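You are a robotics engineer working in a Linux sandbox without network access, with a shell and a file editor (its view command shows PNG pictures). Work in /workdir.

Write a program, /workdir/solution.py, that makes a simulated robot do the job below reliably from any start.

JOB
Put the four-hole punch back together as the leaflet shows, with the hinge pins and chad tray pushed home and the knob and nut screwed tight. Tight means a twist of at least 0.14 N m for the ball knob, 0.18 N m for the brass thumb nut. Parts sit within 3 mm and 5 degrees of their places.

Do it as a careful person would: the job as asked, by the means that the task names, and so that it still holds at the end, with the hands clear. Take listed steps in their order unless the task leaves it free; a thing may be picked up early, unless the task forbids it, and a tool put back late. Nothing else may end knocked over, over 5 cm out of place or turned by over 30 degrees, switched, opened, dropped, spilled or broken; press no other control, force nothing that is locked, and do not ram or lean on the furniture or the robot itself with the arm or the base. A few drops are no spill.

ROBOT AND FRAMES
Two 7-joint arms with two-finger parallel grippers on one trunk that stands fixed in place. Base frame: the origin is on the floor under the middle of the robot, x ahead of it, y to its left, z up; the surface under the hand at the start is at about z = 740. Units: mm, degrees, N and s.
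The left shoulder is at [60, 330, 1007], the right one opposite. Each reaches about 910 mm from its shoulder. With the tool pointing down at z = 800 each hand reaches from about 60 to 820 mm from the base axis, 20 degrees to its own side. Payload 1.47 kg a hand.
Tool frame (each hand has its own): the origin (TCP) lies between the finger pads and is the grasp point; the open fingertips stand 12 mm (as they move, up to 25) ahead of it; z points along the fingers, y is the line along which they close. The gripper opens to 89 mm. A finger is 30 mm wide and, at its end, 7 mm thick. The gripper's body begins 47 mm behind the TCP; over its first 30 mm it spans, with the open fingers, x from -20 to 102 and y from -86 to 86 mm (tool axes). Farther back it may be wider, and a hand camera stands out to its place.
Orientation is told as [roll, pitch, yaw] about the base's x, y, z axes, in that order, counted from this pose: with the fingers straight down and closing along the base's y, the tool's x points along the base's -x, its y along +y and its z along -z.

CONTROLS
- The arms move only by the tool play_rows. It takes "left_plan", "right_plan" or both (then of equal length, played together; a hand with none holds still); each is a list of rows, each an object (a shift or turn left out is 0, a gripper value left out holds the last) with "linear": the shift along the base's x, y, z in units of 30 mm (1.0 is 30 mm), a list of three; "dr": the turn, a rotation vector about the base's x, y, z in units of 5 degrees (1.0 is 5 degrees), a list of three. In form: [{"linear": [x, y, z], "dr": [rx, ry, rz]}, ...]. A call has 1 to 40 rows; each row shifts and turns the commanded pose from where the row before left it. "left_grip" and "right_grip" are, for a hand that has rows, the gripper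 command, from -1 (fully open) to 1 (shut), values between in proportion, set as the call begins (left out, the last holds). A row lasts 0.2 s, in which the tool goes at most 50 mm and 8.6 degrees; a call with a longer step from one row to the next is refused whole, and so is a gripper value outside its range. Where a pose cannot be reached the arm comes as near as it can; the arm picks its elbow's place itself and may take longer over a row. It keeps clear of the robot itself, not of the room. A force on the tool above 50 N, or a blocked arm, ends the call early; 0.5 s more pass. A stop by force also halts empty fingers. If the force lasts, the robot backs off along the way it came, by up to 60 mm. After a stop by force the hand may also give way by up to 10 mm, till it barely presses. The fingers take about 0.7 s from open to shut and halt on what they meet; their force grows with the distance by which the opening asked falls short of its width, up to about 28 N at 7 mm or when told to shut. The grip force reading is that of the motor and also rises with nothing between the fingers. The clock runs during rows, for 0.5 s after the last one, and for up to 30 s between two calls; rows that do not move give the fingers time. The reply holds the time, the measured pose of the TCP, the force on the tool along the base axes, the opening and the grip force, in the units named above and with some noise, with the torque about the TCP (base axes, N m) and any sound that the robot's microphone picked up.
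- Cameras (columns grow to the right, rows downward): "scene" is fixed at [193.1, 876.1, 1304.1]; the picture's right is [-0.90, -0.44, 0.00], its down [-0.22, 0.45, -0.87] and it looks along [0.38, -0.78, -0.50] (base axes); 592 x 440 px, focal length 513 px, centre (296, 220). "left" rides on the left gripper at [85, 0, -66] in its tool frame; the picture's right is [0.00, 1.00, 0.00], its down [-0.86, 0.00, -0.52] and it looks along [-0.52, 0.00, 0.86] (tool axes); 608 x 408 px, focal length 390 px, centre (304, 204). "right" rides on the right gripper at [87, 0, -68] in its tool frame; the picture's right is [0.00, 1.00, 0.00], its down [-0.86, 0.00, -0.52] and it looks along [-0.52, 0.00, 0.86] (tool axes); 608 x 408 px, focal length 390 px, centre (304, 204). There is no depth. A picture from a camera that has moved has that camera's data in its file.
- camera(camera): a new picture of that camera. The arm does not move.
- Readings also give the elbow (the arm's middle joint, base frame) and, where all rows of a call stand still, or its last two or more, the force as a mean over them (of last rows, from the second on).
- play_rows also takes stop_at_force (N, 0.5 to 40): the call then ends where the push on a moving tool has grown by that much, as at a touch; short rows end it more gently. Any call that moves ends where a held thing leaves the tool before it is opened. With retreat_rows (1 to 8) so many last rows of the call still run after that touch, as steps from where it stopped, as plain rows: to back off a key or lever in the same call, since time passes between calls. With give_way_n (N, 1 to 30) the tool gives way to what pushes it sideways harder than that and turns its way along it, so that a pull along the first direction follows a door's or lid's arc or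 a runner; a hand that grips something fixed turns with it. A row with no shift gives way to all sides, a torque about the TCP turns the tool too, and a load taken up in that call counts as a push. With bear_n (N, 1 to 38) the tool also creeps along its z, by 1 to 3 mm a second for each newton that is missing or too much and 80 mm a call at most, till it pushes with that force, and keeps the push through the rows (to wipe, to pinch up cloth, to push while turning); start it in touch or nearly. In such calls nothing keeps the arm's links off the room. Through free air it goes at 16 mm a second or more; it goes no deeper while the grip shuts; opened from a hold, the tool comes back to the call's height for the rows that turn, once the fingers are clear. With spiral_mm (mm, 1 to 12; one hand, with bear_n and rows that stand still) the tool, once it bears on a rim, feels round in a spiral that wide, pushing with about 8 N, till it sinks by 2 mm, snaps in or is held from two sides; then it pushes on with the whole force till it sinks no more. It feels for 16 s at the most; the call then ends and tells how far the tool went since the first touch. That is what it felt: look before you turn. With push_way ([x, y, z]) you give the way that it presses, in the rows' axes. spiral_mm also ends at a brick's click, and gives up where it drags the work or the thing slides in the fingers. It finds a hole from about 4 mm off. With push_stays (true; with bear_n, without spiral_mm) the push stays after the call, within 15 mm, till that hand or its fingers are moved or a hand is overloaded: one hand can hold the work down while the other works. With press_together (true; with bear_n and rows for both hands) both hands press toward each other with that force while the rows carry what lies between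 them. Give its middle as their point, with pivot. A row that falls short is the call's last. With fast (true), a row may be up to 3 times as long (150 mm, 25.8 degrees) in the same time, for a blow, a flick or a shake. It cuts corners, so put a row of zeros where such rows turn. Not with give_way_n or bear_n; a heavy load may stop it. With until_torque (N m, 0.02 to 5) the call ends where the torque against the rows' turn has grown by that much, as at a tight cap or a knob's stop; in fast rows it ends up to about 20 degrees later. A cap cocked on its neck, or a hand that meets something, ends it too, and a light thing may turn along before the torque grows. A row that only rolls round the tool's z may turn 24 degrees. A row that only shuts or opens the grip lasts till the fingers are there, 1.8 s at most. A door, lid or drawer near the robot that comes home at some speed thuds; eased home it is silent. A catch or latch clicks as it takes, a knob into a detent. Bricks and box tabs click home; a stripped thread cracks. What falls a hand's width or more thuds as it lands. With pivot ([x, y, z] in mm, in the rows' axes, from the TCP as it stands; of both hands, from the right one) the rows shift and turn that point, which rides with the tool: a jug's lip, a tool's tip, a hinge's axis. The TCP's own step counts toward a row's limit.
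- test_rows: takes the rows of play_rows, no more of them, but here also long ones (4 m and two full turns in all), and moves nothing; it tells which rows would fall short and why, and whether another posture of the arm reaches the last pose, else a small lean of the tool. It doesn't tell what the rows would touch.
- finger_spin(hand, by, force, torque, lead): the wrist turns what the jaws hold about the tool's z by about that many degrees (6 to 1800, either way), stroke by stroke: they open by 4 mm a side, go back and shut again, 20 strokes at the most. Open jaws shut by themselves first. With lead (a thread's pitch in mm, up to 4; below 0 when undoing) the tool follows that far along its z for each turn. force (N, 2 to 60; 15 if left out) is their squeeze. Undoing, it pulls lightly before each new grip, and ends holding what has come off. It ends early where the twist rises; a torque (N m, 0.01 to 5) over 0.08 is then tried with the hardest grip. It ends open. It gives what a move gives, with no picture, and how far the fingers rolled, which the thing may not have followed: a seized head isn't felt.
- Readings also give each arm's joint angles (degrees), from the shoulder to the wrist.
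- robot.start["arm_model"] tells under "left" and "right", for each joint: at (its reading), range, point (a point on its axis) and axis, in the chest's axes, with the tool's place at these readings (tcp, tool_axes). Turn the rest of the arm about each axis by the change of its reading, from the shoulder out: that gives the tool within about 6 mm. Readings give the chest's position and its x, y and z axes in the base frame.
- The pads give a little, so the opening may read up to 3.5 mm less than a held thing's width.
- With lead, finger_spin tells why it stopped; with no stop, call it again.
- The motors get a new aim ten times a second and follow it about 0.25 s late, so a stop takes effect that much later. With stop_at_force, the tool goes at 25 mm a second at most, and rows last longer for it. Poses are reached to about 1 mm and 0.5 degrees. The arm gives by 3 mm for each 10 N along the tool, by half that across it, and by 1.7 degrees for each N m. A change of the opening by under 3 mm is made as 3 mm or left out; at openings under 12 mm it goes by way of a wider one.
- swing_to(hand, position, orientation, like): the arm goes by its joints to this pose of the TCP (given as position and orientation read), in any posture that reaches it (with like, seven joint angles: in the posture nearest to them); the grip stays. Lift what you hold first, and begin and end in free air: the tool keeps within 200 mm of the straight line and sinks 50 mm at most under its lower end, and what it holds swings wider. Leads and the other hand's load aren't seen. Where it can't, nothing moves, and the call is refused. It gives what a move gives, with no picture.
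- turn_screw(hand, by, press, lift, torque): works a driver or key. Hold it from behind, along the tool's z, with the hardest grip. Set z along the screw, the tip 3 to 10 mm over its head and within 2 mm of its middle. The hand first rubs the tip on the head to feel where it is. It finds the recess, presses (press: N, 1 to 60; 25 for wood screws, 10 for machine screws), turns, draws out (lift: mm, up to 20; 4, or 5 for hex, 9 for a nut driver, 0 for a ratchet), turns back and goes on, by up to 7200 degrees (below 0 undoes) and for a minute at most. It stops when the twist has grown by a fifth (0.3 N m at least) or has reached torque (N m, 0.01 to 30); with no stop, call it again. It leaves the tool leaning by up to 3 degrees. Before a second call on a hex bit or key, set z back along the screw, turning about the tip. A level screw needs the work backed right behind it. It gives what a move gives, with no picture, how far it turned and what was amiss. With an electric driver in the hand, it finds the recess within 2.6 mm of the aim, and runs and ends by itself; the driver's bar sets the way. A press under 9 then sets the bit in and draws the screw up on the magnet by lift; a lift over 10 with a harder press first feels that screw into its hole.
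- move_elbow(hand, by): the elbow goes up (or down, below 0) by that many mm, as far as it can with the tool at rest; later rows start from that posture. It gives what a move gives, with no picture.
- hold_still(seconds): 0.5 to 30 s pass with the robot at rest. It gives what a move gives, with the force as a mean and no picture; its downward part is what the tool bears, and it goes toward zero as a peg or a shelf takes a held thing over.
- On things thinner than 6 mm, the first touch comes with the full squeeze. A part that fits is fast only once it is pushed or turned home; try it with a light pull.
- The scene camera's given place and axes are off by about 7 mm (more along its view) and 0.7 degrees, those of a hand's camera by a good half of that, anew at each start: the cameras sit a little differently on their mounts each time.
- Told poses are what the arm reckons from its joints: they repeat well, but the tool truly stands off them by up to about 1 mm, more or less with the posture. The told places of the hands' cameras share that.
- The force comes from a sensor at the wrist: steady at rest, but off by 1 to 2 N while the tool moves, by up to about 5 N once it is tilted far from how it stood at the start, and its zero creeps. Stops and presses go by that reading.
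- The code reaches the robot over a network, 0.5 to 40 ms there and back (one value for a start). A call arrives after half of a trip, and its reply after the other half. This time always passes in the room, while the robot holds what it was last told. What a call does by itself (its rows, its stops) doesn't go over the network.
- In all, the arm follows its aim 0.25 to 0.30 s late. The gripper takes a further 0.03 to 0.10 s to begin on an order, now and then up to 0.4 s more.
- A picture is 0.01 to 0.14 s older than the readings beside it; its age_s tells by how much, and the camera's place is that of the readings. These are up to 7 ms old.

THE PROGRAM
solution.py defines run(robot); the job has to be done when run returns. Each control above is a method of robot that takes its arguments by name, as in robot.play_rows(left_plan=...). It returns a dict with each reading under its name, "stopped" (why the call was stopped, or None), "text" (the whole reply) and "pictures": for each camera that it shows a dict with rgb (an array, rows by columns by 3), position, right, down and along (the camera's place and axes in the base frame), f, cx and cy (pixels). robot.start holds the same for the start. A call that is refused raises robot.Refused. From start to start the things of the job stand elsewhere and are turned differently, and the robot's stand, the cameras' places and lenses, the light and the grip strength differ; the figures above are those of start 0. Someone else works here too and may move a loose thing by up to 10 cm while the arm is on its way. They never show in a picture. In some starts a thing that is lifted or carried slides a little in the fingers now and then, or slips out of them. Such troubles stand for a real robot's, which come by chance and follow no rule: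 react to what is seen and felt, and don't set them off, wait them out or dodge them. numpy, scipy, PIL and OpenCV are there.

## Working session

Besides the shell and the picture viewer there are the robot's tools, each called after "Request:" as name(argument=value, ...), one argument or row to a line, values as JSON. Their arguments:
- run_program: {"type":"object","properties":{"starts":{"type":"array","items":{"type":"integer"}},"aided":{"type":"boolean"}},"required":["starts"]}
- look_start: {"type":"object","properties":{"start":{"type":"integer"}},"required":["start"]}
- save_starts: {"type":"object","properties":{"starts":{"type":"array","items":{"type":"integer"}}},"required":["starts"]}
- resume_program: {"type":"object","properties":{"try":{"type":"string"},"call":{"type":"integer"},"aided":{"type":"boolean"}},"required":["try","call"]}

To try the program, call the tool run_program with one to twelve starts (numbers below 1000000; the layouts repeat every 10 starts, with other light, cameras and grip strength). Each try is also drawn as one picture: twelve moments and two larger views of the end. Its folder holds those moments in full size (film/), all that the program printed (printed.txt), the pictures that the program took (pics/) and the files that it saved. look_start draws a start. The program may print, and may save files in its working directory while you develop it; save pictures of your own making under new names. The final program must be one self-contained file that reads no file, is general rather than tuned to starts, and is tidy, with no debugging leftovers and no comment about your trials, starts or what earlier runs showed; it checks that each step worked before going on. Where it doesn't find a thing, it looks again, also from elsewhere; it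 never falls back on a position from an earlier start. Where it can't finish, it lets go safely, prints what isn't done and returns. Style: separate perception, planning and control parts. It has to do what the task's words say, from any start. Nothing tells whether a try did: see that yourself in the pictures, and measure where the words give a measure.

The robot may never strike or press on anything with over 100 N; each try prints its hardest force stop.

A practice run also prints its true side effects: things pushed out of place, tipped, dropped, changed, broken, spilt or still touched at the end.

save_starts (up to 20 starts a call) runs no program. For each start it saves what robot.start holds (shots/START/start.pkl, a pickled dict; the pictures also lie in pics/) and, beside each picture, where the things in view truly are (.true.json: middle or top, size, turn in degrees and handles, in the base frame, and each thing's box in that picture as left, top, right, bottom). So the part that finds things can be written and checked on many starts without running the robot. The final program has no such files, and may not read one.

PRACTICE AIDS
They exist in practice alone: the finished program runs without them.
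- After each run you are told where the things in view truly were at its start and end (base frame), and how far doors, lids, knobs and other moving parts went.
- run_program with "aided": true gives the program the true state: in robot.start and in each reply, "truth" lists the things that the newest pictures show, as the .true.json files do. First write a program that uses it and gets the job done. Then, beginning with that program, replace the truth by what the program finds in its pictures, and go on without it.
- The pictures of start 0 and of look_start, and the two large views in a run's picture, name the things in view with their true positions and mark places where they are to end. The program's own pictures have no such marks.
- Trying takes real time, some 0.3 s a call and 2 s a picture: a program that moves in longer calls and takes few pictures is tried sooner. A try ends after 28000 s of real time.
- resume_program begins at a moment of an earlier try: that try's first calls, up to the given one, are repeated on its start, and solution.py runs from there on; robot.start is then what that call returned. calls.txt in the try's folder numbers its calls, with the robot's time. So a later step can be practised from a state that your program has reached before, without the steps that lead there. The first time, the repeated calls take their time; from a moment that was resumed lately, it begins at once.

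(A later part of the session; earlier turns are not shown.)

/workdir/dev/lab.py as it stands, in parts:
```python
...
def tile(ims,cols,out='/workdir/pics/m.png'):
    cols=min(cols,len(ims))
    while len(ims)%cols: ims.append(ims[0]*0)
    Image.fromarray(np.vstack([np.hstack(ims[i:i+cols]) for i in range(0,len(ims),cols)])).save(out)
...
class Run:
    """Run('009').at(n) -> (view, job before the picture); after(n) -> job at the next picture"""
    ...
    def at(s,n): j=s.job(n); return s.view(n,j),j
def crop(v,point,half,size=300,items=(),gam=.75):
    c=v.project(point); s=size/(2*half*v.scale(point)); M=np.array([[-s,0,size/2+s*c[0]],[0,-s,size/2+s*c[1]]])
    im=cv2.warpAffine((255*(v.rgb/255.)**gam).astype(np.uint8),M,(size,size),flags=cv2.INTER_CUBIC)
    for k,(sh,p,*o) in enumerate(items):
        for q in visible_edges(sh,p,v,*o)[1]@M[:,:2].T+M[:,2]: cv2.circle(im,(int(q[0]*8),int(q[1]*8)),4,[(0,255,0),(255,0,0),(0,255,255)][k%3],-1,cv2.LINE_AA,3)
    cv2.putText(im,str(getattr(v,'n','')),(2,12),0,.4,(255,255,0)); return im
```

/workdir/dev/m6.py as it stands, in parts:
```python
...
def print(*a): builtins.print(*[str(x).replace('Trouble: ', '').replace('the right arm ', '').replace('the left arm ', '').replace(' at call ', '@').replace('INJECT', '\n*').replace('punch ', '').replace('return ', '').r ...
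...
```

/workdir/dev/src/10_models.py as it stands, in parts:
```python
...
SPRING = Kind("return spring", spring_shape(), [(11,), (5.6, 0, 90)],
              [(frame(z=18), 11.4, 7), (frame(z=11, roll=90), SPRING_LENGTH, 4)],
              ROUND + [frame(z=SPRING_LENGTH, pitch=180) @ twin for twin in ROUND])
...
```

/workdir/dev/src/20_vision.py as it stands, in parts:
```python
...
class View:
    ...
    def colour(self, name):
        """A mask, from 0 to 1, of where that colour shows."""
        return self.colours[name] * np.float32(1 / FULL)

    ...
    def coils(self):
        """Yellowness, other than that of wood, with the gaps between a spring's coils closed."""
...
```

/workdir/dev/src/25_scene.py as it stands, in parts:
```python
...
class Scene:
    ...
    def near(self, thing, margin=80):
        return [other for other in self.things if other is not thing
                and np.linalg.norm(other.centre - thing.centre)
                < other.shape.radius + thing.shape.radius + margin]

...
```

View /workdir/pics/m.png

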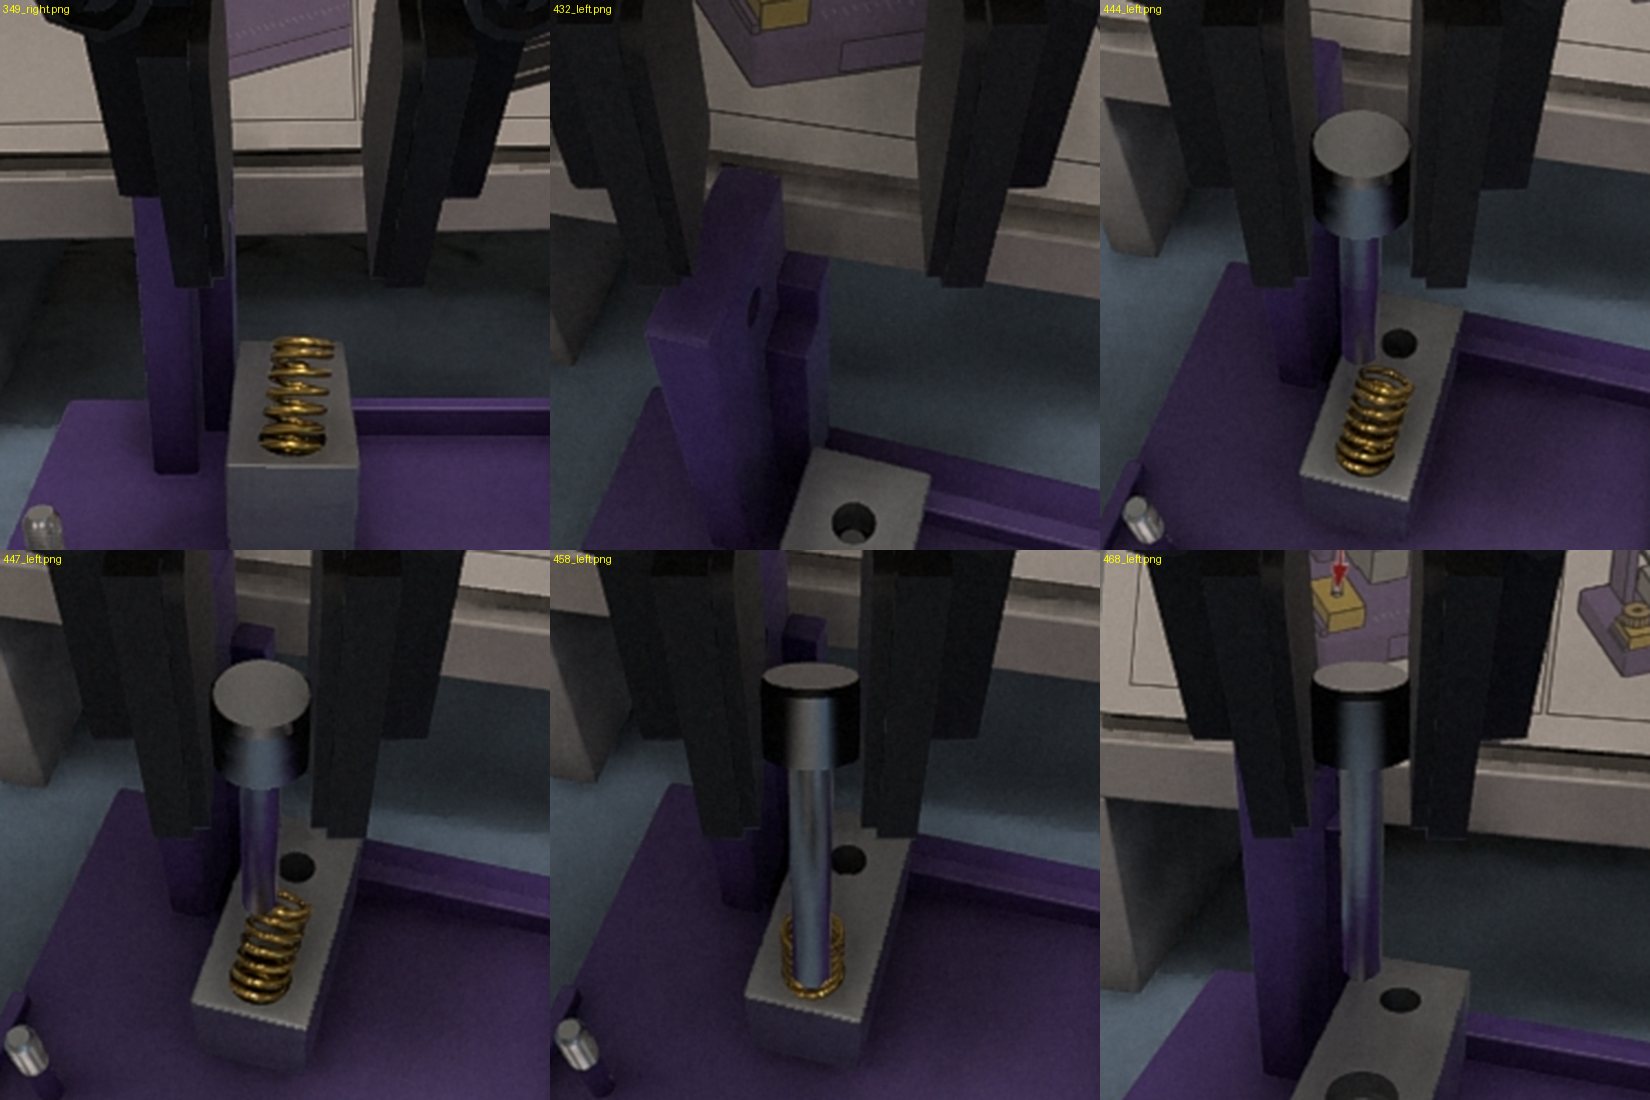

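Request:
run_program(
  starts=[190,195,192,196,199],
  aided=true,
)

```text
start 190: the program ran to its end; ended at 865 s after 602 calls; force stops 0; side effects: none; picture: runs/048_start190/film.png
truly, at the start (base frame, mm): punch bed middle [619.0, 12.0, 792.0], turned -91.0 degrees; punch head middle [495.0, -112.0, 753.0], turned -136.0 degrees; return spring middle [655.0, 514.0, 751.0], turned 33.0 degrees; punch pin middle [853.0, 255.0, 764.0], turned -107.0 degrees; punch head middle [538.0, -408.0, 753.0], turned 96.0 degrees; return spring middle [612.0, 383.0, 751.0], turned 24.0 degrees; punch pin middle [760.0, 410.0, 764.0], turned 25.0 degrees; punch head middle [572.0, -241.0, 753.0], turned -97.0 degrees; return spring middle [427.0, 99.0, 751.0], turned -95.0 degrees; punch pin middle [611.0, 327.0, 764.0], turned 36.0 degrees; punch head middle [684.0, -309.0, 753.0], turned 123.0 degrees; return spring middle [714.0, 364.0, 751.0], turned 38.0 degrees; punch pin middle [705.0, 485.0, 764.0], turned 6.0 degrees; punch lever plate middle [456.0, 292.0, 751.0], turned -91.0 degrees; hinge pin middle [419.0, 51.0, 748.0], turned -37.0 degrees; hinge pin middle [359.0, -25.0, 748.0], turned -8.0 degrees
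truly, at the end (base frame, mm): punch bed middle [619.0, 12.0, 792.0], turned -91.0 degrees; punch head middle [632.0, 132.0, 779.0], turned -91.0 degrees; return spring middle [612.0, -29.0, 798.0], turned -14.0 degrees; punch pin middle [853.0, 255.0, 764.0], turned -107.0 degrees; punch head middle [629.0, -28.0, 779.0], turned -89.0 degrees; return spring middle [614.0, 53.0, 798.0], turned -10.0 degrees; punch pin middle [760.0, 410.0, 764.0], turned 25.0 degrees; punch head middle [631.0, 52.0, 779.0], turned -91.0 degrees; return spring middle [419.0, -20.0, 751.0], turned 143.0 degrees; punch pin middle [611.0, 327.0, 764.0], turned 36.0 degrees; punch head middle [628.0, -108.0, 779.0], turned -90.0 degrees; punch pin middle [705.0, 485.0, 764.0], turned 6.0 degrees; punch lever plate middle [456.0, 292.0, 751.0], turned -91.0 degrees; hinge pin middle [419.0, 51.0, 748.0], turned -37.0 degrees; hinge pin middle [359.0, -25.0, 748.0], turned -8.0 degrees; paper stop middle [524.0, 100.0, 747.0], turned -168.0 degrees
Trouble: the return spring 1 is not in its seat.
 at call 200
Trouble: the return spring 2 is not in its seat.
 at call 294
Trouble: the return spring 3 is not in its seat.
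 at call 347
Trouble: the left arm fell short of its aim.
 at call 412
Trouble: the left arm fell short of its aim.
 at call 413
Trouble: the left arm fell short of its aim.
 at call 471
Trouble: the left arm fell short of its aim.
 at call 472
Trouble: the right arm fell short of its aim.
 at call 532
Trouble: the right arm fell short of its aim.
 at call 533
Trouble: the right arm fell short of its aim.
left ['return spring 3']
ain and again")
<run_path>.Lost: the same step failed again and again

start 195: the program ran to its end; ended at 1334 s after 771 calls; force stops 0; side effects: none; picture: runs/048_start195/film.png
truly, at the start (base frame, mm): punch bed middle [520.0, 134.0, 788.0], turned -91.0 degrees; punch head middle [599.0, -111.0, 748.0], turned 97.0 degrees; return spring middle [641.0, 484.0, 746.0], turned -10.0 degrees; punch pin middle [449.0, 578.0, 759.0], turned -62.0 degrees; punch head middle [487.0, -105.0, 748.0], turned 9.0 degrees; return spring middle [662.0, 399.0, 746.0], turned 122.0 degrees; punch pin middle [441.0, 452.0, 759.0], turned -54.0 degrees; punch head middle [593.0, -281.0, 748.0], turned 13.0 degrees; return spring middle [483.0, 596.0, 746.0], turned -59.0 degrees; punch pin middle [504.0, 638.0, 759.0], turned -5.0 degrees; punch head middle [607.0, -186.0, 748.0], turned -36.0 degrees; return spring middle [228.0, 267.0, 746.0], turned -37.0 degrees; punch pin middle [599.0, 504.0, 759.0], turned -160.0 degrees; punch lever plate middle [345.0, 407.0, 747.0], turned -85.0 degrees; hinge pin middle [329.0, 79.0, 743.0], turned -20.0 degrees; hinge pin middle [273.0, 118.0, 743.0], turned 11.0 degrees
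truly, at the end (base frame, mm): punch bed middle [520.0, 134.0, 788.0], turned -91.0 degrees; punch head middle [531.0, 174.0, 775.0], turned -91.0 degrees; punch head middle [531.0, 255.0, 775.0], turned -92.0 degrees; punch pin middle [514.0, 174.0, 790.0], turned -84.0 degrees; punch head middle [528.0, 14.0, 775.0], turned -90.0 degrees; return spring middle [514.0, 174.0, 793.0], turned -105.0 degrees; punch head middle [529.0, 95.0, 775.0], turned -91.0 degrees; return spring middle [514.0, 255.0, 793.0], turned -23.0 degrees; punch pin middle [515.0, 255.0, 790.0], turned 78.0 degrees; punch lever plate middle [497.0, 135.0, 825.0], turned -91.0 degrees; hinge pin middle [557.0, 283.0, 829.0], turned -171.0 degrees; paper stop middle [490.0, 295.0, 768.0], turned 89.0 degrees; chad tray middle [483.0, 136.0, 751.0], turned -91.0 degrees; ball knob middle [447.0, 136.0, 838.0], turned -106.0 degrees; brass thumb nut middle [491.0, 295.0, 783.0], turned 8.0 degrees; pin block middle [530.0, 447.0, 748.0], turned -87.0 degrees
Trouble: the left arm stopped in row 11 (left hand): the held thing left the tool; the commanded pose is now the measured one.
 at call 284
Trouble: the punch pin has slipped from the fingers.
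 at call 317
Trouble: the chad tray does not lie as it did.
 at call 700
left []

start 192: the program ran to its end; ended at 1278 s after 751 calls; force stops 0; side effects: none; picture: runs/048_start192/film.png
truly, at the start (base frame, mm): punch bed middle [529.0, 160.0, 799.0], turned -83.0 degrees; punch head middle [586.0, -203.0, 759.0], turned 126.0 degrees; punch pin middle [428.0, 573.0, 770.0], turned 115.0 degrees; punch head middle [654.0, -164.0, 759.0], turned -7.0 degrees; return spring middle [598.0, 624.0, 757.0], turned -116.0 degrees; punch pin middle [444.0, 659.0, 770.0], turned -29.0 degrees; punch head middle [575.0, -84.0, 759.0], turned -163.0 degrees; return spring middle [439.0, 536.0, 757.0], turned 177.0 degrees; punch pin middle [655.0, 426.0, 770.0], turned -9.0 degrees; punch head middle [512.0, -245.0, 759.0], turned 124.0 degrees; return spring middle [459.0, 479.0, 757.0], turned 64.0 degrees; punch pin middle [308.0, 624.0, 770.0], turned -174.0 degrees; punch lever plate middle [316.0, 404.0, 758.0], turned -74.0 degrees; hinge pin middle [334.0, 130.0, 754.0], turned 8.0 degrees; hinge pin middle [426.0, 109.0, 754.0], turned -28.0 degrees; paper stop middle [418.0, 180.0, 753.0], turned -66.0 degrees
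truly, at the end (base frame, mm): punch bed middle [529.0, 160.0, 799.0], turned -83.0 degrees; punch lever plate middle [507.0, 157.0, 836.0], turned -83.0 degrees; hinge pin middle [547.0, 313.0, 839.0], turned 15.0 degrees; paper stop middle [479.0, 316.0, 779.0], turned -83.0 degrees; brass thumb nut middle [479.0, 316.0, 794.0], turned -156.0 degrees; pin block middle [516.0, 483.0, 759.0], turned -84.0 degrees; grey printer plug middle [317.0, 767.0, 752.0], turned -174.0 degrees; grey printer plug middle [360.0, 772.0, 752.0], turned -174.0 degrees; desk speaker middle [490.0, 789.0, 810.0], turned -84.0 degrees
left []

start 196: the program ran to its end; ended at 1205 s after 709 calls; force stops 0; side effects: none; picture: runs/048_start196/film.png
truly, at the start (base frame, mm): punch bed middle [549.0, 173.0, 783.0], turned -86.0 degrees; punch head middle [443.0, 56.0, 744.0], turned -109.0 degrees; return spring middle [524.0, 587.0, 742.0], turned -92.0 degrees; punch pin middle [440.0, 259.0, 755.0], turned 108.0 degrees; punch head middle [531.0, -136.0, 744.0], turned 109.0 degrees; return spring middle [637.0, 428.0, 742.0], turned 22.0 degrees; punch pin middle [485.0, 411.0, 755.0], turned 75.0 degrees; punch head middle [582.0, -205.0, 744.0], turned 91.0 degrees; return spring middle [469.0, 489.0, 742.0], turned 112.0 degrees; punch pin middle [562.0, 596.0, 755.0], turned -3.0 degrees; punch head middle [753.0, -115.0, 744.0], turned 19.0 degrees; return spring middle [428.0, 118.0, 742.0], turned -160.0 degrees; punch pin middle [387.0, 144.0, 755.0], turned -63.0 degrees; punch lever plate middle [358.0, 422.0, 742.0], turned -85.0 degrees; hinge pin middle [324.0, 219.0, 739.0], turned -26.0 degrees; hinge pin middle [336.0,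 94.0, 739.0], turned -3.0 degrees
truly, at the end (base frame, mm): punch bed middle [549.0, 173.0, 783.0], turned -86.0 degrees; punch head middle [550.0, 293.0, 770.0], turned -86.0 degrees; punch pin middle [539.0, 212.0, 785.0], turned 112.0 degrees; punch head middle [556.0, 213.0, 770.0], turned -86.0 degrees; punch head middle [562.0, 134.0, 770.0], turned -85.0 degrees; return spring middle [539.0, 212.0, 788.0], turned 72.0 degrees; punch head middle [568.0, 54.0, 770.0], turned -85.0 degrees; return spring middle [533.0, 292.0, 788.0], turned -142.0 degrees; punch pin middle [533.0, 292.0, 785.0], turned -44.0 degrees; punch lever plate middle [526.0, 171.0, 821.0], turned -86.0 degrees; hinge pin middle [573.0, 324.0, 824.0], turned 13.0 degrees; paper stop middle [506.0, 330.0, 764.0], turned 95.0 degrees; chad tray middle [512.0, 170.0, 747.0], turned -86.0 degrees; ball knob middle [476.0, 167.0, 833.0], turned -123.0 degrees; brass thumb nut middle [505.0, 330.0, 778.0], turned 103.0 degrees; pin block middle [567.0, 476.0, 744.0], turned -87.0 degrees
left []

start 199: the program ran to its end; ended at 3939 s after 2219 calls; force stops 0; side effects: none; picture: runs/048_start199/film.png
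truly, at the start (base frame, mm): punch bed middle [527.0, -241.0, 792.0], turned -95.0 degrees; punch head middle [480.0, -471.0, 752.0], turned 4.0 degrees; return spring middle [429.0, 209.0, 750.0], turned -103.0 degrees; punch pin middle [658.0, 75.0, 763.0], turned -146.0 degrees; punch head middle [466.0, -585.0, 752.0], turned 130.0 degrees; return spring middle [451.0, -161.0, 750.0], turned -82.0 degrees; punch pin middle [731.0, 123.0, 763.0], turned -101.0 degrees; punch head middle [435.0, -660.0, 752.0], turned 31.0 degrees; return spring middle [654.0, 251.0, 750.0], turned -82.0 degrees; punch pin middle [651.0, 10.0, 763.0], turned -140.0 degrees; punch head middle [597.0, -583.0, 752.0], turned 162.0 degrees; return spring middle [470.0, -27.0, 750.0], turned 68.0 degrees; punch pin middle [661.0, 217.0, 763.0], turned -174.0 degrees; punch lever plate middle [377.0, 31.0, 751.0], turned -95.0 degrees; hinge pin middle [300.0, -146.0, 747.0], turned -34.0 degrees; hinge pin middle [406.0, -163.0, 747.0], turned 14.0 degrees
truly, at the end (base frame, mm): punch bed middle [525.0, -239.0, 792.0], turned -94.0 degrees; punch head middle [544.0, -120.0, 778.0], turned -93.0 degrees; punch head middle [538.0, -201.0, 778.0], turned -92.0 degrees; return spring middle [528.0, -120.0, 797.0], turned -179.0 degrees; punch head middle [532.0, -280.0, 778.0], turned -93.0 degrees; punch pin middle [509.0, -357.0, 794.0], turned -115.0 degrees; punch head middle [526.0, -359.0, 778.0], turned -96.0 degrees; return spring middle [509.0, -357.0, 797.0], turned 62.0 degrees; punch lever plate middle [502.0, -237.0, 829.0], turned -94.0 degrees; hinge pin middle [549.0, -392.0, 832.0], turned 180.0 degrees; hinge pin middle [572.0, -92.0, 832.0], turned -175.0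 degrees; paper stop middle [506.0, -77.0, 772.0], turned 86.0 degrees; chad tray middle [304.0, -471.0, 750.0], turned 82.0 degrees; ball knob middle [452.0, -233.0, 842.0], turned 15.0 degrees; brass thumb nut middle [521.0, -394.0, 773.0], turned -22.0 degrees; grey printer plug middle [449.0, 399.0, 745.0], turned 175.0 degrees
Trouble: the punch head 4 does not go in.
 at call 208
Trouble: the right arm stopped in row 26 (right hand): the held thing left the tool; the commanded pose is now the measured one.
 at call 211
Trouble: the left arm stopped in row 7 (left hand): the held thing left the tool; the commanded pose is now the measured one.
 at call 267
Trouble: the punch head 4 does not go in.
 at call 350
Trouble: the bed is not where it was.
 at call 389
Trouble: the left arm stopped in row 19 (left hand): the held thing left the tool; the commanded pose is now the measured one.
 at call 425
Trouble: the punch pin 1 has slid too far in the fingers.
 at call 840
Trouble: the right arm stopped in row 4 (right hand): the held thing left the tool; the commanded pose is now the measured one.
 at call 900
Trouble: the left hand met something.
 at call 1061
Trouble: the left hand met something.
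 at call 1089
Trouble: the right hand met something.
 at call 1119
Trouble: the right hand met something.
 at call 1147
Trouble: the right arm stopped in row 14 (right hand): the held thing left the tool; the commanded pose is now the measured one.
 at call 1319
Trouble: no hand can bring the thumb nut there.
 at call 1329
Trouble: no hand can bring the thumb nut there.
 at call 1338
Trouble: no hand can bring the thumb nut there.
 at call 1566
Trouble: no hand can bring the thumb nut there.
 at call 1749
Trouble: no hand can bring the thumb nut there.
 at call 1902
Trouble: no hand can bring the thumb nut there.
 at call 2063
Trouble: no hand can bring the thumb nut there.
left ['thumb nut']
ain and again")
<run_path>.Lost: the same step failed again and again
```

```bash
cd /workdir/dev; grep -n "shortfall\|NOT FITTED\|=====\|refit" /workdir/runs/048_start190/trace.txt | cut -d: -f2- | head -70; for r in 048_start195 048_start192 048_start196 048_start199 046_start180 046_start182 046_start184 046_start187 046_start188; do echo $r $(grep "shortfall return" /workdir/runs/$r/trace.txt | sed 's/.*spring//' | tr '\n' ' '); done
```

```text
[61] ===== punch head 1
[83] refit [ 0.22 -0.32  0.18  0.    0.    0.05] 0.7
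[88] shortfall punch head 1 [0.   0.72]
[88] ===== punch head 2
[109] refit [ 0.43 -0.18  0.17  0.    0.    0.03] 0.76
[114] shortfall punch head 2 [-0.5   0.72]
[114] ===== punch head 3
[133] refit [ 0.03 -0.24  0.28  0.    0.   -0.03] 0.73
[138] shortfall punch head 3 [0.5  0.77]
[138] ===== punch head 4
[159] refit [-0.31  0.43 -0.18  0.    0.   -0.03] 0.63
[168] shortfall punch head 4 [0.   0.68]
[168] ===== return spring 1
[188] refit [ 0.15  0.66 -0.51  0.    0.    0.05] 0.69
[193] shortfall return spring 1 [2.   0.24]
[193] NOT FITTED return spring 1
[197] shortfall return spring 1 [3.5  0.22]
[197] NOT FITTED return spring 1
[200] shortfall return spring 1 [2.5  0.21]
[200] NOT FITTED return spring 1
[200] ===== recover 200
[201] shortfall return spring 1 [-1.  0.]
[201] NOT FITTED return spring 1
[207] shortfall return spring 1 [4.   0.53]
[207] NOT FITTED return spring 1
[210] shortfall return spring 1 [4.5  0.53]
[210] NOT FITTED return spring 1
[228] ===== return spring 1
[247] refit [ 0.23 -0.24  0.15  0.    0.   -0.01] 0.76
[256] shortfall return spring 1 [2.   0.54]
[256] ===== return spring 2
[278] refit [-0.01  0.25 -0.33  0.    0.    0.01] 0.7
[287] shortfall return spring 2 [2.   0.15]
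[287] NOT FITTED return spring 2
[291] shortfall return spring 2 [1.   0.16]
[291] NOT FITTED return spring 2
[294] shortfall return spring 2 [-0.5   0.24]
[294] NOT FITTED return spring 2
[294] ===== recover 294
[295] shortfall return spring 2 [-1.  0.]
[295] NOT FITTED return spring 2
[301] shortfall return spring 2 [2.   0.46]
[310] ===== return spring 3
[331] refit [-0.39  0.2  -0.1   0.    0.    0.04] 0.7
[340] shortfall return spring 3 [3.   0.13]
[340] NOT FITTED return spring 3
[344] shortfall return spring 3 [1.   0.17]
[344] NOT FITTED return spring 3
[347] shortfall return spring 3 [0.   0.25]
[347] NOT FITTED return spring 3
[347] ===== recover 347
[348] shortfall return spring 3 [0.   0.25]
[348] NOT FITTED return spring 3
[351] shortfall return spring 3 [1.5  0.16]
[351] NOT FITTED return spring 3
[354] shortfall return spring 3 [-0.5   0.25]
[354] NOT FITTED return spring 3
[394] ===== return spring 3
[412] ===== recover 412
[413] ===== recover 413
[453] ===== return spring 3
[471] ===== recover 471
[472] ===== recover 472
[512] ===== return spring 3
[532] ===== recover 532
[533] ===== recover 533
[571] ===== return spring 3
048_start195 1 [1. 0.55] 2 [0.5 0.53] 3 [1. 0.56] 4 [0.5 0.59]
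048_start192 1 [1.5 0.55] 2 [1. 0.56] 3 [2.5 0.59] 4 [2. 0.55]
048_start196 1 [2. 0.56] 2 [2.5 0.52] 3 [1.5 0.53] 4 [2.5 0.56]
048_start199 1 [1.5 0.45] 2 [1. 0.51] 3 [-1. 0.49] 4 [2.5 0.46]
046_start180 1 [2. 0.5] 2 [1. 0.52] 3 [2. 0.52] 4 [1.5 0.54]
046_start182 1 [2. 0.55] 2 [2. 0.57] 3 [2. 0.59] 4 [2. 0.54]
046_start184 1 [1.5 0.57] 2 [1.5 0.56] 3 [2. 0.57] 4 [2. 0.58]
046_start187 1 [1.5 0.5] 2 [2. 0.53] 3 [1. 0.5] 4 [2.5 0.52]
046_start188 1 [3. 0.53] 2 [1. 0.52] 3 [1. 0.53] 4 [2. 0.56]
```

```bash
cd /workdir/dev; cat > /tmp/a.py <<'E'
from lab import *
R=Run('048_start190'); ims=[]
for n in (193,197,207,256,287,340):
    v,j=R.at(n); sp=[t for t in j.scene.things if t.kind is SPRING and t.seat][-1]
    print(n,v.camera.table_tones, [t['centre'] for t in v.truth if t['name']=='return spring'], sp.centre)
    row=[crop(v,sp.centre,25,280,[(sp.shape,sp.pose,j.scene.near(sp))])]
    rgb=v.rgb; c=v.coils.copy(); y=v.colour('yellow'); rd=v.colour('red')
    v.rgb=np.uint8(np.repeat(c*3.3,3,2)); row.append(crop(v,sp.centre,25,280))
    v.rgb=np.uint8(np.dstack([np.maximum(y,rd),y,y*0])*255); row.append(crop(v,sp.centre,25,280))
    ims.append(np.vstack(row))
tile(ims,6)
E
PYTHONPATH=$PYTHONPATH:. python /tmp/a.py
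```

```text
193 [ 4.82  0.03 -0.02] [[655.0, 514.0, 751.0], [612.0, 383.0, 751.0], [427.0, 99.0, 751.0], [612.0, -107.0, 798.0]] [ 611.48 -106.77  796.68]
197 [ 4.82  0.03 -0.02] [[655.0, 514.0, 751.0], [612.0, 383.0, 751.0], [427.0, 99.0, 751.0], [612.0, -107.0, 798.0]] [ 611.48 -106.77  796.68]
207 [ 4.83 -0.15 -0.06] [[655.0, 514.0, 751.0], [612.0, 383.0, 751.0], [427.0, 99.0, 751.0], [612.0, -107.0, 798.0]] [ 611.48 -106.77  796.68]
256 [ 4.83 -0.15 -0.06] [[655.0, 514.0, 751.0], [612.0, 383.0, 751.0], [427.0, 99.0, 751.0], [612.0, -108.0, 798.0]] [ 611.72 -108.26  797.33]
287 [ 4.82  0.03 -0.02] [[612.0, -29.0, 798.0], [612.0, 383.0, 751.0], [427.0, 99.0, 751.0], [612.0, -108.0, 798.0]] [612.59 -27.34 796.85]
340 [ 4.82  0.03 -0.02] [[612.0, -29.0, 798.0], [614.0, 52.0, 798.0], [427.0, 99.0, 751.0], [612.0, -108.0, 798.0]] [613.86  53.04 797.08]
```

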